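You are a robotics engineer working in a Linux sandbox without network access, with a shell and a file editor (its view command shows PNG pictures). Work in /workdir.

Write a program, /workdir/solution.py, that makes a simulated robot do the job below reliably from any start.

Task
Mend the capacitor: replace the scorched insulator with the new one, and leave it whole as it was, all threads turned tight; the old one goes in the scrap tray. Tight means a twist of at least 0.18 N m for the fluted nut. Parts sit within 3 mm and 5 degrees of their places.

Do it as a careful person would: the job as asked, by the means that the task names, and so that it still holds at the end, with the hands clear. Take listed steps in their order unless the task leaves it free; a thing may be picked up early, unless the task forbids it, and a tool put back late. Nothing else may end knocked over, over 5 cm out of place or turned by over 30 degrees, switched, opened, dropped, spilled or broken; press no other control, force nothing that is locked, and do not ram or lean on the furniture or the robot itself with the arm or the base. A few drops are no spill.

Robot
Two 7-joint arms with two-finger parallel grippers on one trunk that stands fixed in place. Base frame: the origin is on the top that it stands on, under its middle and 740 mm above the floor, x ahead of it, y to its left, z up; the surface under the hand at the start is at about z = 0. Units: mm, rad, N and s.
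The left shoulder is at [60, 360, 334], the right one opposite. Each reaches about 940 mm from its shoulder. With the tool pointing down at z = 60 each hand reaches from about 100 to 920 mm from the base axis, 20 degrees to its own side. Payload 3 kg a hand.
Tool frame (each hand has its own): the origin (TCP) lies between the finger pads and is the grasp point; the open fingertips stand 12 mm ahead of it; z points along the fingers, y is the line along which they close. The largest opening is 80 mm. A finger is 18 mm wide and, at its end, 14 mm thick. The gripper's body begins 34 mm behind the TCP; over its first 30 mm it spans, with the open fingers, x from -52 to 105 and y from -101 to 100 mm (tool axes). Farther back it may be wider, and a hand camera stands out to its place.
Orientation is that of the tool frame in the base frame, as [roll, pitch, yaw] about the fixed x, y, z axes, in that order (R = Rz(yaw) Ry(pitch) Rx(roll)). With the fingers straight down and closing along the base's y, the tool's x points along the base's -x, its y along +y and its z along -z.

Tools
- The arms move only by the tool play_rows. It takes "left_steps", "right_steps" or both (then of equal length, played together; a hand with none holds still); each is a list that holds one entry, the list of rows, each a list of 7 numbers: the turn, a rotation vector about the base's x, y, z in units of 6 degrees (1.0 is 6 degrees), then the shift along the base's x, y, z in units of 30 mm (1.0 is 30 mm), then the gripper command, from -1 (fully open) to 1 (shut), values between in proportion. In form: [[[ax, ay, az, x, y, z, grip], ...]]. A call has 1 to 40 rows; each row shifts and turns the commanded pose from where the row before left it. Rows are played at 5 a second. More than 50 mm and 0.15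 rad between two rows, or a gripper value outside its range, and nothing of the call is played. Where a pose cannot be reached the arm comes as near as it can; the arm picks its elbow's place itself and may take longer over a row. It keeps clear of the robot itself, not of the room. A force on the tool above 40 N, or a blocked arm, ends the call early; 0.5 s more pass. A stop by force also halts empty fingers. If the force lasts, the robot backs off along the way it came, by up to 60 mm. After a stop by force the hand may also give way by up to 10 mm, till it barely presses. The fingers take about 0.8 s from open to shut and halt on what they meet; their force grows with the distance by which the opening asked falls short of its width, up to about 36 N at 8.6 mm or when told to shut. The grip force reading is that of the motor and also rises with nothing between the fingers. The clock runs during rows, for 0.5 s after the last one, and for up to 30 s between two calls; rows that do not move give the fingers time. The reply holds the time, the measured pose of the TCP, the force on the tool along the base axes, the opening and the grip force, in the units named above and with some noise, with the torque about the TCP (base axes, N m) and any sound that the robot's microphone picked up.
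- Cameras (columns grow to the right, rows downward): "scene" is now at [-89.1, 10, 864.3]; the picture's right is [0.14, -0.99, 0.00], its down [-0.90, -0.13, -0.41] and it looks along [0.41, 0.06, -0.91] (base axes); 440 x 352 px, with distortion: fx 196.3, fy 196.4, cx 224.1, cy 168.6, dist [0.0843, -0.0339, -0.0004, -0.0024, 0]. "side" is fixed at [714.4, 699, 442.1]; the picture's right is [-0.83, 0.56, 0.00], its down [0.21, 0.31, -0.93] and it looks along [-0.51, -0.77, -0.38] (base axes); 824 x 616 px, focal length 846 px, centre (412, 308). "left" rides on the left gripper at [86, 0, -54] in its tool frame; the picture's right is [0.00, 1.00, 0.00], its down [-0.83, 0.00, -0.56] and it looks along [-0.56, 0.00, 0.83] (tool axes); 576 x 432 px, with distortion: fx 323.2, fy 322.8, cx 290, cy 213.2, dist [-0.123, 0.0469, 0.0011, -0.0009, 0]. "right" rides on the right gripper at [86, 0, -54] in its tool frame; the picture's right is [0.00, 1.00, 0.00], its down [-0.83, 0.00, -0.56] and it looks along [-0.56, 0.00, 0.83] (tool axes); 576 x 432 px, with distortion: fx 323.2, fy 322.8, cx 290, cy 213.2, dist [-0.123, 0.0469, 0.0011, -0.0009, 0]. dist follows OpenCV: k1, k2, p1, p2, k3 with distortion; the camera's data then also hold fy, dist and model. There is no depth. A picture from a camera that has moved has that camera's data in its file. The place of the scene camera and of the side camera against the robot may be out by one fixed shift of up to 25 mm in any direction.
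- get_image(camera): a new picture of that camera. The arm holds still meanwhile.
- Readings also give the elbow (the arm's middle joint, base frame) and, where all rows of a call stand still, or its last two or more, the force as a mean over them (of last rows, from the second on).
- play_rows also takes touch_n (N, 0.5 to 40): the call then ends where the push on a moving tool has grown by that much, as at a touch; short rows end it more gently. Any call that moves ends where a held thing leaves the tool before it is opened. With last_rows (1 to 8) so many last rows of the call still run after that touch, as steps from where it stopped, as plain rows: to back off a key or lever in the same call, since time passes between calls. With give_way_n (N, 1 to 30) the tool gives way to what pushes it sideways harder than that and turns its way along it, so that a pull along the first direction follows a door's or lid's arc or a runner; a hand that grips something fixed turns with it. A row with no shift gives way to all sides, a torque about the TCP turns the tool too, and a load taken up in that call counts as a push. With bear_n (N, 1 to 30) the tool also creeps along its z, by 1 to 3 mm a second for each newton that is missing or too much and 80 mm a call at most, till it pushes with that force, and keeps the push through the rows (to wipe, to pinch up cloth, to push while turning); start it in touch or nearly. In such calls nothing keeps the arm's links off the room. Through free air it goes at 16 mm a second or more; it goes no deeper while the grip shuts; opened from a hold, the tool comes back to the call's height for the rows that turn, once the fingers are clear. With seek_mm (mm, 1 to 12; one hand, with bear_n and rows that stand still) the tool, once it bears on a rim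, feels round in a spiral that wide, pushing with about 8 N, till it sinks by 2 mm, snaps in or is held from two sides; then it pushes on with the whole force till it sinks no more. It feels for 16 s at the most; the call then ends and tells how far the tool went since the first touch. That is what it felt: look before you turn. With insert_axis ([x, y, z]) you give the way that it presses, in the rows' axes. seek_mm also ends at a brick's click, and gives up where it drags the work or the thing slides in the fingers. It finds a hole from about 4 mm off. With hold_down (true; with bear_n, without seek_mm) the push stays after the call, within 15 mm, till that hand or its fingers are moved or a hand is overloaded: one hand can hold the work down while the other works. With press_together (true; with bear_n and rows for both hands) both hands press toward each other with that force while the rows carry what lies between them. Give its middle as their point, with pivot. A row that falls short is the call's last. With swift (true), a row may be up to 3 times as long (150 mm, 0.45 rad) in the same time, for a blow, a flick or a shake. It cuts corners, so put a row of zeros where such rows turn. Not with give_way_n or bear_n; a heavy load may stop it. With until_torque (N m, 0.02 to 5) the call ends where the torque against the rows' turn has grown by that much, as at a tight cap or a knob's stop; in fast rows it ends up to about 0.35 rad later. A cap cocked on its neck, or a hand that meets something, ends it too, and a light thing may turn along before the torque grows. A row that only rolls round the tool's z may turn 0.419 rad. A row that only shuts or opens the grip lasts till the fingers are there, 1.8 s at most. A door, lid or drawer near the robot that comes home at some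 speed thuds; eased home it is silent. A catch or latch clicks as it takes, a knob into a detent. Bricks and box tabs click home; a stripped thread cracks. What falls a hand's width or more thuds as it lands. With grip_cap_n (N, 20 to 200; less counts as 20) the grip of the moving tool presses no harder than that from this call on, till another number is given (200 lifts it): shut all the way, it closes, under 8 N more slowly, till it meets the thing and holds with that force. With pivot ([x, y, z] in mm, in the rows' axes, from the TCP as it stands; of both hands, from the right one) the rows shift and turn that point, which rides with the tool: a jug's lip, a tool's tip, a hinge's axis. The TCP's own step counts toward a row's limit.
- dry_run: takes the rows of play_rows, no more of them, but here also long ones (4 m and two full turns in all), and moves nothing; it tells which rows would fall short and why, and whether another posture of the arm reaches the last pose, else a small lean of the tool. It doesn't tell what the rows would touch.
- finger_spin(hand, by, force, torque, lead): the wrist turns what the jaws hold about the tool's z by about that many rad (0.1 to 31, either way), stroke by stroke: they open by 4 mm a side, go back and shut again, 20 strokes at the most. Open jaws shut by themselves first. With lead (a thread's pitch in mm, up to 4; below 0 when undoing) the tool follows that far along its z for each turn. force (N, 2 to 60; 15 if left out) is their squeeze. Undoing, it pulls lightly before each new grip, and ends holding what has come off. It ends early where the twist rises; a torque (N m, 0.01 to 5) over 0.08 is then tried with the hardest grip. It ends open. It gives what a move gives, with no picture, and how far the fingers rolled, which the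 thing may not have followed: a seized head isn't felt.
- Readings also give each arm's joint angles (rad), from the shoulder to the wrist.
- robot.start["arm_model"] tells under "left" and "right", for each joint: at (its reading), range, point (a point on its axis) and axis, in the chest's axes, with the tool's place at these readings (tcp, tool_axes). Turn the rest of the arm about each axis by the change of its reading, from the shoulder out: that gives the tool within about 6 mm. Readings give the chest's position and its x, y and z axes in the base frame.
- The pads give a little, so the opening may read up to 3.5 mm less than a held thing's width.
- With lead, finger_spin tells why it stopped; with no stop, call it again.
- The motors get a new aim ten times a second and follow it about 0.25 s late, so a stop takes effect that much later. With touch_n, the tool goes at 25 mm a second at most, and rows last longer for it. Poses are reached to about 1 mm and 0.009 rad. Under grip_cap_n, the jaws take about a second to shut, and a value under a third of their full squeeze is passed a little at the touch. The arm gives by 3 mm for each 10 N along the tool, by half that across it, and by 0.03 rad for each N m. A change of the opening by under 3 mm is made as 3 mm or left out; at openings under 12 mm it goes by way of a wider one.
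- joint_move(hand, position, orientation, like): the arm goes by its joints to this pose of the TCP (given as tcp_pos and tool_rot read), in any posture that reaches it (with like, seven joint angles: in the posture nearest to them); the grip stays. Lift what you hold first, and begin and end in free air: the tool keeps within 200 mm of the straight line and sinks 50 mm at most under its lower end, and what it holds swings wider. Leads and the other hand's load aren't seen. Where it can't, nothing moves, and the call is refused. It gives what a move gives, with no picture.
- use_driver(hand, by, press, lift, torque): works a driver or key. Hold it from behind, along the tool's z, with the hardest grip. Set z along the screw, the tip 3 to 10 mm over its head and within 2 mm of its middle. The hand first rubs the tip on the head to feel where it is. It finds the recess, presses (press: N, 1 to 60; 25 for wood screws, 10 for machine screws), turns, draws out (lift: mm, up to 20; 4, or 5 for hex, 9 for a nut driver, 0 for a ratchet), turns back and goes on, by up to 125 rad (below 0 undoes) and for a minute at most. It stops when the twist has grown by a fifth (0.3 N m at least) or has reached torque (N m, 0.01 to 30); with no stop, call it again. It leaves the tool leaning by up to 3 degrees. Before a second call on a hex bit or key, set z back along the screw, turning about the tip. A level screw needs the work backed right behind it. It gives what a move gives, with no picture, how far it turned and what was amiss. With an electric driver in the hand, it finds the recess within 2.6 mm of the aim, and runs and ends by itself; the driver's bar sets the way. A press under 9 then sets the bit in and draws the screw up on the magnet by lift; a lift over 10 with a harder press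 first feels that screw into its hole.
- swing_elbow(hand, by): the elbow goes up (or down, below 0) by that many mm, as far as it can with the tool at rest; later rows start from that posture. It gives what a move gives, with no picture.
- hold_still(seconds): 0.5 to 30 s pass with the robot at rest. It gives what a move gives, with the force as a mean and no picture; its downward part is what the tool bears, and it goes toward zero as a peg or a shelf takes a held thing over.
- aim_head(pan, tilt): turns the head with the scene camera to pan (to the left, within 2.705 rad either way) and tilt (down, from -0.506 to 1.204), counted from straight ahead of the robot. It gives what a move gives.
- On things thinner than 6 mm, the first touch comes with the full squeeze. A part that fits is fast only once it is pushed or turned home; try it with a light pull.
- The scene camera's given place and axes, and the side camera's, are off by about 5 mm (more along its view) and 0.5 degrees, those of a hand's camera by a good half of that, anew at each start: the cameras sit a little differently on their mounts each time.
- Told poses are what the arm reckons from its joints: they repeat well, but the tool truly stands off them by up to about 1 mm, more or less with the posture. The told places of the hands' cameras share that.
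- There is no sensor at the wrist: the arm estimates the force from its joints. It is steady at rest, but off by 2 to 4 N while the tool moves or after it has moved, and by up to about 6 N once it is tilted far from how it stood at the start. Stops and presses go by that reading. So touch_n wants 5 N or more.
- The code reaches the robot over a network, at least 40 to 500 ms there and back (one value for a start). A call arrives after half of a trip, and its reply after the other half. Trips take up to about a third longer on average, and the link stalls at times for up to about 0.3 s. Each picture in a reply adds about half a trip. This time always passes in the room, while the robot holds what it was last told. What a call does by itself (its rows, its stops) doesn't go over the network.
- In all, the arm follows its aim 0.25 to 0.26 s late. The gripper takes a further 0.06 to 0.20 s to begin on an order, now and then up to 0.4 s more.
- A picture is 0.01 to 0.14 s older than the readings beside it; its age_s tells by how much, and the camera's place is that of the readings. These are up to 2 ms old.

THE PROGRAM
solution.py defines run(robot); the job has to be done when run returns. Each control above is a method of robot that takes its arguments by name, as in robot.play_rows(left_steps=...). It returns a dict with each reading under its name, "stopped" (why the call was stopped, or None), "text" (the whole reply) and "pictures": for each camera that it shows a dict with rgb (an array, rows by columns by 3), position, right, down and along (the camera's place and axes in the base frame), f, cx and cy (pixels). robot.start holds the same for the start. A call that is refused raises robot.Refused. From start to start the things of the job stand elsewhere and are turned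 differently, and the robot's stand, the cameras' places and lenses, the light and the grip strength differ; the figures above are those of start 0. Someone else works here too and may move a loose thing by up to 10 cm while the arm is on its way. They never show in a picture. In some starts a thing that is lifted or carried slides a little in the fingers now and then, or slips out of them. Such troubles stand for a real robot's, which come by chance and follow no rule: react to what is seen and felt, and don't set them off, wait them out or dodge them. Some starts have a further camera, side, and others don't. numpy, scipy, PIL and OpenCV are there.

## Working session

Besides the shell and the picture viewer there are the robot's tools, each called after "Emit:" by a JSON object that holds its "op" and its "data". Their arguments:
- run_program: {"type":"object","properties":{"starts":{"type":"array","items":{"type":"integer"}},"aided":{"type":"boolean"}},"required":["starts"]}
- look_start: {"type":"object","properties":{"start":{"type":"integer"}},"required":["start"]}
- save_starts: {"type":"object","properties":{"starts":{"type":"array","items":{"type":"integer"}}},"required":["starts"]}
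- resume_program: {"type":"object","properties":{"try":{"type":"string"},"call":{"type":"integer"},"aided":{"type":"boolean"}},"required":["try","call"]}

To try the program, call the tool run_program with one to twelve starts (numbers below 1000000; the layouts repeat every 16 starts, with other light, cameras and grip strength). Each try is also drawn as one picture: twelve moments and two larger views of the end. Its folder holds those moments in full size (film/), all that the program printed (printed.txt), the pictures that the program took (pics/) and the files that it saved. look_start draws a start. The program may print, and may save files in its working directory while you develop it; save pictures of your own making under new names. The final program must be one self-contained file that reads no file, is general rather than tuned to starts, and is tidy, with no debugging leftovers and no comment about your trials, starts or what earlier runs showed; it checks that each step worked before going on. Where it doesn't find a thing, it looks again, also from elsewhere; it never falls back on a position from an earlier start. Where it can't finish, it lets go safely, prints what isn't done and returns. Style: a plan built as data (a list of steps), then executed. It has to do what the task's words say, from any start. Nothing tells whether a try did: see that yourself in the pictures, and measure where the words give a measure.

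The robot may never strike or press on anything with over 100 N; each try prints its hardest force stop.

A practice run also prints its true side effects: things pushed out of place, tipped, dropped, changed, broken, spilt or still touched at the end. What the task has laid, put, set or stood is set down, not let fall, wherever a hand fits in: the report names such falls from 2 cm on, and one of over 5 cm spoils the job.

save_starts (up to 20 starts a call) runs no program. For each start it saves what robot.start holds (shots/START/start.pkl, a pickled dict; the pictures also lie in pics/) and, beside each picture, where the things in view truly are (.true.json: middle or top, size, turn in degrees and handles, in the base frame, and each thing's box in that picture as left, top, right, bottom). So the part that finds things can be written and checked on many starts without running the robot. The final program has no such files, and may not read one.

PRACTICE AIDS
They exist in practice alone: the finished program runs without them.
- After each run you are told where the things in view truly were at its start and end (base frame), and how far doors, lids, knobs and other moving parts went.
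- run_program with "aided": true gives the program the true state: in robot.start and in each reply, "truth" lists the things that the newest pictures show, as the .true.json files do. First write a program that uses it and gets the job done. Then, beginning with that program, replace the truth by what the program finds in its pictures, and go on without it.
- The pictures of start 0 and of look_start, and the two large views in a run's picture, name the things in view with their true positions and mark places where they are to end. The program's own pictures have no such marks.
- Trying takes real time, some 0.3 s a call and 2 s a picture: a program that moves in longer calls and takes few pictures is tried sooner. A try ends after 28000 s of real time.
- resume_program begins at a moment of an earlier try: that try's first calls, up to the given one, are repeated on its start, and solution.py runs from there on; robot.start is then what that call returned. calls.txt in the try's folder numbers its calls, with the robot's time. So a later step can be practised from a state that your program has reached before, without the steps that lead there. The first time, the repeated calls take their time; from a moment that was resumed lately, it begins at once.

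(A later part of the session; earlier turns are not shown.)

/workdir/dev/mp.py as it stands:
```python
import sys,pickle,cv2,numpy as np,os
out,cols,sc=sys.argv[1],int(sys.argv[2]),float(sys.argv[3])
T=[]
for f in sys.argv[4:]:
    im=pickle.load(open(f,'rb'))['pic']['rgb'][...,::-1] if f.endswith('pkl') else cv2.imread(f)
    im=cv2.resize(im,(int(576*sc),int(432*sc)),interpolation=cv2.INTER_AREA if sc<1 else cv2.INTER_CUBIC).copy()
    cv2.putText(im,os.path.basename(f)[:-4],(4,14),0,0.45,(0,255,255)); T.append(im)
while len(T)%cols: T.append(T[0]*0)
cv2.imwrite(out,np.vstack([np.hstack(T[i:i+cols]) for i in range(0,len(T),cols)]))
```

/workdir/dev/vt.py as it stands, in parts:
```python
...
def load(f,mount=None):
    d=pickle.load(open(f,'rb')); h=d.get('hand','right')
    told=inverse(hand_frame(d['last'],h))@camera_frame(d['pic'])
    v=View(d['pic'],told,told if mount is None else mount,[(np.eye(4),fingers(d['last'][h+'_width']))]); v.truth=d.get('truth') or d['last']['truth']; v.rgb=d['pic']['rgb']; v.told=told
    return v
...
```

View /workdir/pics/o.png

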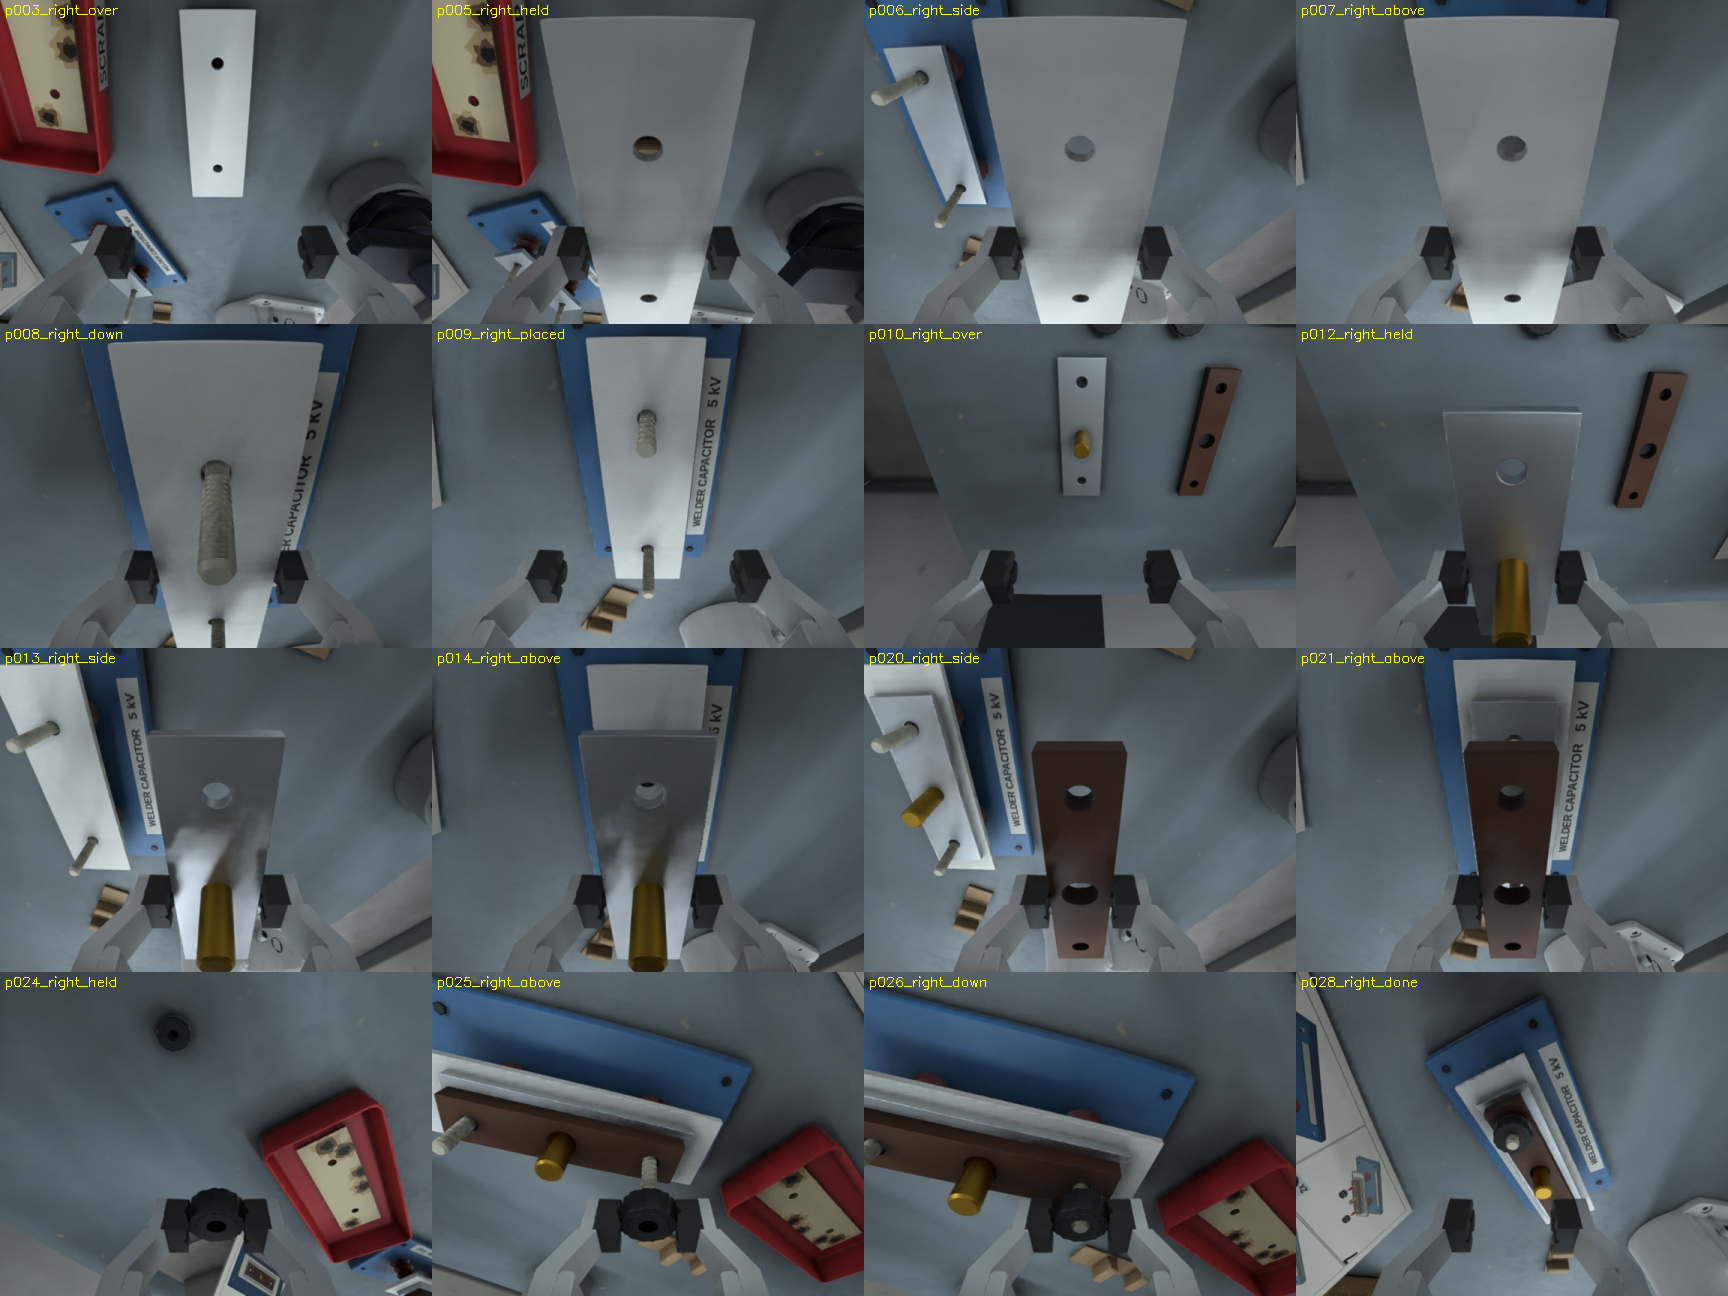

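```bash
cd /workdir; grep -h -i -E "spin|twist|roll" runs/008_start0/printed.txt runs/009_start0/printed.txt | cut -c1-700 | head -14; echo; sed -n '/^def run/,$p' runs/008_start0/solution.py | head -30; grep -E "^(rolled|pull)" runs/005_start0/printed.txt | cut -c1-110 | sed -n '9,20p'; python3 - <<'E'
import pickle
s=pickle.load(open('shots/0/start.pkl','rb'))
print(list(s)); print(s['arm_model']); print({k:v for k,v in s['pictures']['right'].items() if k!='rgb'})
E
grep -h "stopped" runs/*/printed.txt | grep -o "stopped in.*" | cut -c1-330 | sed 's/row [0-9]*/row N/' | sort | uniq -c | sort -rn | head; head -5 runs/007_start0/calls.txt
```

```text
def run(robot):
    a=Arm(robot,'right')
    def st(tag):
        r=a.last; p,R=a.meas()
        print(tag,'z',p[2],'yaw %.3f'%r['right_tool_rot'][2],'e %d'%((R*a.R.inv()).as_rotvec()[2]*1e3),'Tz',r['right_torque'][2],'F',r['right_ft_force'],'w',r['right_width'],[x[:110] for x in extra(r) if 'so far' not in x], [(t['centre'][2],t['yaw']) for t in r.get('truth',[]) if t['name']=='fluted nut' and t['centre'][2]>20])
    a.grip(36); a.roll(1.8); st('back')
    for i in range(6):
        a.roll(-0.05,pad=2); st('free')
    a.grip(0); st('shut')
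    for i in range(30):
        a.roll(-0.1,pad=2); st('turn %d'%i)
        if i%3==2: a.pic(); print(a.tr('fluted nut'),a.tr('capacitor chassis'))
rolled   t81 [325.1, 113.3, 88.0] e [-0.9 -0.8  1.1] [ 0 -4  2] F [-5.0, -4.2, -1.4] T [-0.1, -0.32, 0.15] w 2
pull     t82 [325.1, 113.3, 88.0] e [-0.9 -0.8 -1.4] [-1 -6  2] F [-5.0, -2.5, -6.3] T [-0.04, -0.37, 0.16] w 
rolled   t93 [325.2, 113.3, 89.3] e [-0.8 -0.8  1.5] [-2 -3  6] F [-5.0, -2.9, 2.5] T [-0.22, -0.17, 0.13] w 2
pull     t94 [325.2, 113.3, 89.4] e [-0.8 -0.8 -0.9] [-4 -2  6] F [-3.6, 0.3, -5.3] T [-0.17, -0.15, 0.14] w 2
rolled   t105 [325.2, 113.2, 90.7] e [-0.8 -0.9  2.1] [-1  2  2] F [-2.9, -5.4, 0.3] T [0.08, 0.19, 0.1] w 24.
pull     t106 [325.3, 113.2, 90.7] e [-0.7 -0.9 -0.4] [0 5 2] F [-2.0, -2.9, -5.2] T [0.12, 0.25, 0.14] w 24.8
rolled   t117 [325.2, 113.2, 91.6] e [-0.8 -0.9  2.1] [0 0 6] F [-2.8, -5.3, 0.7] T [0.15, -0.12, 0.2] w 24.0 
pull     t118 [325.2, 113.2, 91.6] e [-0.8 -0.9 -0.4] [-3 -5  7] F [-2.5, -2.9, -6.8] T [0.2, -0.28, 0.21] w 2
rolled   t128 [325.5, 113.5, 93.2] e [-0.5 -0.6  2.8] [ 2 -4  0] F [-2.1, -1.0, 0.6] T [0.18, -0.33, 0.06] w 2
pull     t130 [325.4, 113.3, 95.1] e [-0.6 -0.8  2.2] [ 2 -4 -5] F [-0.3, -0.5, 0.1] T [0.25, -0.12, 0.07] w 2
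rolled   t162 [278.1, 201.6, 83.4] e [ 0.1 -0.3  0. ] [ 3 -4  4] F [-1.8, 2.1, -0.1] T [-0.01, -0.32, 0.14] w 
pull     t163 [278.0, 201.6, 83.4] e [ 0.  -0.3 -2.5] [ 3 -4  0] F [-0.3, 2.4, -7.7] T [0.17, -0.1, 0.13] w 24
['stopped', 'text', 'clock', 'left_tcp_pos', 'left_tool_rot', 'left_ft_force', 'left_torque', 'left_width', 'left_finger_force', 'left_joint angles', 'left_elbow', 'right_tcp_pos', 'right_tool_rot', 'right_ft_force', 'right_torque', 'right_width', 'right_finger_force', 'right_joint angles', 'right_elbow', 'chest position', 'chest axes', 'head pan, tilt', 'pictures', 'arm_model']
{'left': {'at': [0.09006, -0.64141, 0.00227, 2.6063, 0.00157, 1.176, 0.09163], 'range': [[-2.86234, 2.86234], [-1.72788, 1.72788], [-2.86234, 2.86234], [0.10472, 3.03687], [-2.86234, 2.86234], [-0.57596, 3.12414], [-3.64774, 2.07694]], 'point': [[60.0, 360.0, 0.0], [60.0, 360.0, 0.0], [-128.3, 377.0, 253.2], [-62.5, 370.9, 302.6], [322.1, 335.5, 231.3], [322.1, 335.5, 231.3], [409.8, 327.5, 124.3]], 'axis': [[0.0, 0.0, -1.0], [0.09, 0.9959, 0.0], [0.5958, -0.0538, -0.8013], [0.0918, 0.9958, 0.0014], [-0.9194, 0.0843, 0.3841], [0.0912, 0.9958, 0.0], [-0.0005, 0.0001, 1.0]], 'slides': [False, False, False, False, False, False, False], 'tcp': [409.9, 327.5, 24.3], 'tool_axes': [[-1.0, -0.0003, -0.0005], [-0.0003, 1.0, -0.0001], [0.0005, -0.0001, -1.0]]}, 'right': {'at': [0.32411, 0.29618, 0.06388, 1.72072, -0.01972, 1.12556, 0.39392], 'range': [[-2.86234, 2.86234], [-1.72788, 1.72788], [-2.86234, 2.86234], [0.10472, 3.03687], [-2.86234, 2.86234], [-0.57596, 3.12414], [-3.64774, 2.07694]], 'point': [[60.0, -360.0, 0.0], [60.0, -360.0, 0.0], [147.5, -330.6, 302.3], [220.4, -300.6, 278.2], [573.9, -155.5, 187.2], [573.9, -155.5, 187.2], [655.1, -121.6, 80.1]], 'axis': [[0.0, 0.0, 1.0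], [-0.3184, 0.948, 0.0], [0.2768, 0.093, 0.9564], [-0.3756, 0.9266, 0.0186], [0.8332, 0.3464, -0.431], [-0.3836, 0.9235, 0.0008], [-0.0007, 0.0006, -1.0]], 'slides': [False, False, False, False, False, False, False], 'tcp': [655.0, -121.6, -19.9], 'tool_axes': [[-1.0, 0.0003, 0.0007], [0.0003, 1.0, 0.0006], [-0.0007, 0.0006, -1.0]]}}
{'position': array([ 569.8, -122.1,  367.3]), 'right': array([-7.0e-04,  1.0e+00,  2.3e-03]), 'down': array([ 8.270e-01, -8.000e-04,  5.622e-01]), 'along': array([ 0.5622,  0.0022, -0.827 ]), 'f': 323.2, 'cx': 290.0, 'cy': 213.2, 'fy': 322.8, 'dist': array([-0.123 ,  0.0469,  0.0011, -0.0009,  0.    ]), 'model': 'radial', 'age_s': 0.04}
     12 stopped in row N (right hand): the force on the tool changed by as much as was asked; the commanded pose now lies on the row's line, as far along as the tool got"]
      1 stopped in row N (right hand): the torque grew by the amount asked; the commanded pose is now the measured one']
      1 stopped in row N (right hand): the force on the tool passed its limit at 40 N (the readings are from after the stop); the commanded pose is now the measured one']
1 2.3 s play_rows
2 2.7 s get_image
3 5.5 s play_rows
4 10.5 s play_rows
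5 11.6 s play_rows
```

```bash
cd /workdir; python3 dev/mp.py pics/o.png 3 1 runs/010_start8/p00[123]*.pkl runs/010_start15/p00[123]*.pkl; ls runs/013_start0 runs/014_start15
```

```text
runs/013_start0:
calls.txt
film
film.png
p001_left_room.pkl
p002_left_room.pkl
p003_scene_room.pkl
p004_left_room.pkl
p005_scene_room.pkl
pics
printed.txt
solution.py

runs/014_start15:
calls.txt
film
film.png
p001_right_post.pkl
p002_right_post.pkl
p003_right_lifted.pkl
p004_right_moved.pkl
p005_right_end.pkl
pics
printed.txt
solution.py
```

View /workdir/pics/o.png

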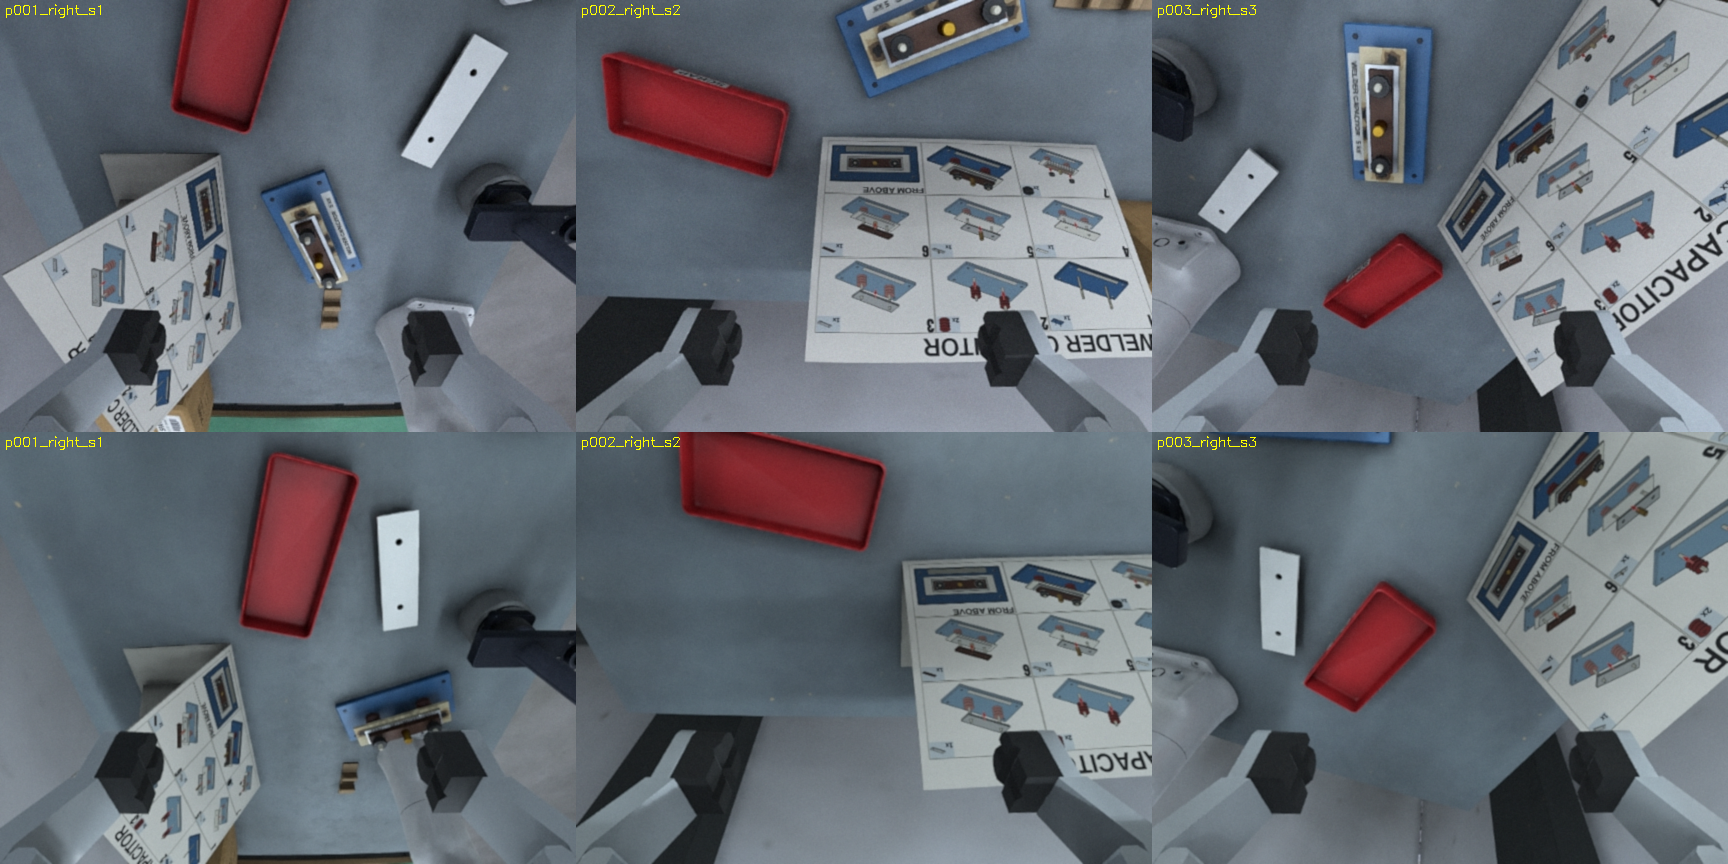

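```bash
cd /workdir; sed -n '/^def run/,$p' runs/009_start0/solution.py | head -30; cut -c1-900 runs/009_start0/printed.txt | head; cut -c1-600 runs/009_start1/printed.txt | head -8; cut -c1-330 runs/005_start0/printed.txt | grep "stopped in" | head -3
```

```text
def run(robot):
    a=Arm(robot,'right'); K=Kin(robot.start['arm_model']['right'],np.array([0,0,334.]))
    def jm(p,y):
        p=np.array(p,float); az=np.arctan2(p[1]+360,p[0]-60); R=down(y)
        q=K.ik(p,R.as_matrix(),[az,0.3,0,2.3,0,0.54,az-y],[0,1,3,4,5,6])
        a.last=robot.joint_move(hand='right',position=list(map(float,p)),orientation=list(map(float,R.as_euler('xyz'))),like=list(map(float,q)))
        a.p,a.R=p,R
    L=Arm(robot,'left'); L.move([250,700,420],down(1.0))
    c=truth(robot,'capacitor chassis')[0]; C=np.array(c['centre'])[:2]; yaw=np.radians(c['yaw'])
    mode={302:0,161:1,275:2}[int(C[0])]
    N=C+50*np.array([np.cos(yaw),np.sin(yaw)])
    def st(tag):
        r=a.last; p,R=a.meas()
        print(tag,'t%.0f'%r['clock'],'z',p[2],'yaw %.1f'%np.degrees(r['right_tool_rot'][2]),'e %d'%((R*a.R.inv()).as_rotvec()[2]*1e3),'Tz',r['right_torque'][2],'F',r['right_ft_force'],'w',r['right_width'],[x[:150] for x in extra(r) if 'so far' not in x], [(t['centre'][2],t['yaw']) for t in r.get('truth',[]) if t['name']=='fluted nut' and np.hypot(*(N-t['centre'][:2]))<20], [t['yaw'] for t in r['truth'] if t['name']=='capacitor chassis'])
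    a.grip(38); jm([*N,150],1.5); a.pic(); a.move([*N,82.5],step=10); a.grip(0); st('shut')
    if mode==0:
        for i in range(10): a.roll(0.04,pad=2); st('undo')
        a.roll(0.4,pad=2); st('undo')
        for i in range(8): a.roll(-0.1,pad=2); st('do')
        for i in range(30): a.roll(-0.04,pad=2); st('do')
    if mode==1:
        a.roll(1.0); st('undo')
        for tq in (0.3,0.3,0.5,0.8,1.5):
            a.last=robot.finger_spin(hand='right',by=2.0,force=30,torque=tq,lead=1.25); st('spin %.1f'%tq)
    if mode==2:
        for tq,rs in ((0.35,0.03),(0.35,0.1),(0.45,0.05),(0.45,0.2),(0.45,0.41)):
            a.roll(1.5); st('undo')
            a.roll(-2.2 if rs>0.05 else -0.9,rstep=rs,until_torque=tq) ; st('do %.2f %.2f'%(tq,rs))
            if not a.last['stopped']: a.roll(-1.1,rstep=rs,until_torque=tq); st('do')
            a.last=robot.hold_still(seconds=0.5); st('hold')
shut t11 z 83.0 yaw -93.8 e 4 Tz 0.15 F [-2.1, -0.1, 3.1] w 24.8 [] [(76.0, -61.0)] [-61.0]
undo t13 z 83.0 yaw -91.8 e 0 Tz 0.3 F [0.3, 0.5, 2.2] w 24.8 [] [(76.0, -59.0)] [-61.0]
undo t14 z 83.0 yaw -89.7 e -3 Tz 0.08 F [-0.4, 0.2, 3.1] w 24.8 [] [(76.0, -57.0)] [-61.0]
undo t16 z 83.0 yaw -87.2 e 0 Tz 0.09 F [0.1, 0.5, 1.5] w 24.8 [] [(76.0, -55.0)] [-61.0]
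undo t17 z 83.0 yaw -84.9 e 0 Tz 0.03 F [1.3, 0.6, 2.5] w 24.8 [] [(76.0, -53.0)] [-61.0]
undo t19 z 83.1 yaw -82.6 e 0 Tz 0.21 F [1.1, -0.5, 2.5] w 24.8 [] [(76.0, -50.0)] [-61.0]
undo t20 z 83.1 yaw -80.6 e -5 Tz 0.27 F [1.7, 0.3, 1.7] w 24.8 [] [(76.0, -48.0)] [-61.0]
undo t22 z 83.1 yaw -78.1 e -1 Tz 0.19 F [1.2, 0.9, 1.9] w 24.8 [] [(76.0, -46.0)] [-61.0]
undo t23 z 83.1 yaw -75.9 e -3 Tz 0.18 F [-0.5, -1.9, 4.1] w 24.8 [] [(76.0, -44.0)] [-61.0]
undo t25 z 83.1 yaw -73.6 e -3 Tz 0.23 F [-0.5, -2.0, 3.1] w 24.8 [] [(76.0, -41.0)] [-61.0]
shut t10 z 82.8 yaw -94.2 e -2 Tz -0.08 F [3.4, -0.3, -0.3] w 24.6 [] [(76.0, -156.0)] [-156.0]
undo t12 z 83.0 yaw -36.6 e 2 Tz 0.0 F [3.5, 0.7, 0.6] w 24.6 [] [(76.0, -98.0)] [-156.0]
spin 0.3 t35 z 83.1 yaw -64.7 e -487 Tz 0.04 F [1.8, -0.3, 0.0] w 39.3 ['fingers rolled: 1.431', 'strokes: 3', 'stopped: the twist at the wrist rose to the torque asked for'] [(76.0, -168.0)] [-156.0]
spin 0.3 t47 z 83.1 yaw -66.8 e -524 Tz -0.18 F [0.2, 0.6, 1.2] w 38.2 ['fingers rolled: 0.017', 'strokes: 2', 'stopped: the twist at the wrist rose to the torque asked for'] [(76.0, -170.0)] [-156.0]
spin 0.5 t57 z 82.8 yaw 178.7 e -2522 Tz -0.13 F [0.7, 1.2, 0.3] w 38.4 ['fingers rolled: 2.007', 'strokes: 2'] [(76.0, -171.0)] [-156.0]
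spin 0.8 t81 z 82.9 yaw -174.7 e -2407 Tz -0.03 F [0.3, 0.0, 0.7] w 38.9 ['fingers rolled: 2.007', 'strokes: 3'] [(76.0, -171.0)] [-156.0]
spin 1.5 t106 z 82.8 yaw -168.3 e -2296 Tz -0.09 F [0.6, 0.4, -0.1] w 38.9 ['fingers rolled: 2.007', 'strokes: 3'] [(76.0, -171.0)] [-155.0]
open t107 z 82.8 yaw -168.3 e -2296 Tz -0.09 F [0.5, 0.3, -0.2] w 38.9 [] [(76.0, -171.0)] [-155.0]
touch open t10 [450.0, -300.0, 12.3] e [0. 0. 0.] [0 0 0] F [-0.1, 0.4, 2.1] T [0.23, -0.21, 0.15] w 80.0 0.1 q7 0.113 ["stopped in row 20 (right hand): the force on the tool changed by as much as was asked; the commanded pose now lies on the row's line, as far along as the tool got"]
touch shut t18 [450.2, -300.3, 12.2] e [0. 0. 0.] [0 0 0] F [0.0, -0.7, 1.9] T [0.2, 0.06, 0.3] w 0.0 27.8 q7 0.113 ["stopped in row 20 (right hand): the force on the tool changed by as much as was asked; the commanded pose now lies on the row's line, as far along as the tool got"]
set      t145 [419.8, -300.0, 15.9] e [0. 0. 0.] [0 0 0] F [0.3, -0.1, 0.6] T [0.1, -0.03, 0.31] w 24.0 35.7 q7 -0.332 ["stopped in row 16 (right hand): the force on the tool changed by as much as was asked; the commanded pose now lies on the row's line, as far along as the tool got"]
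```

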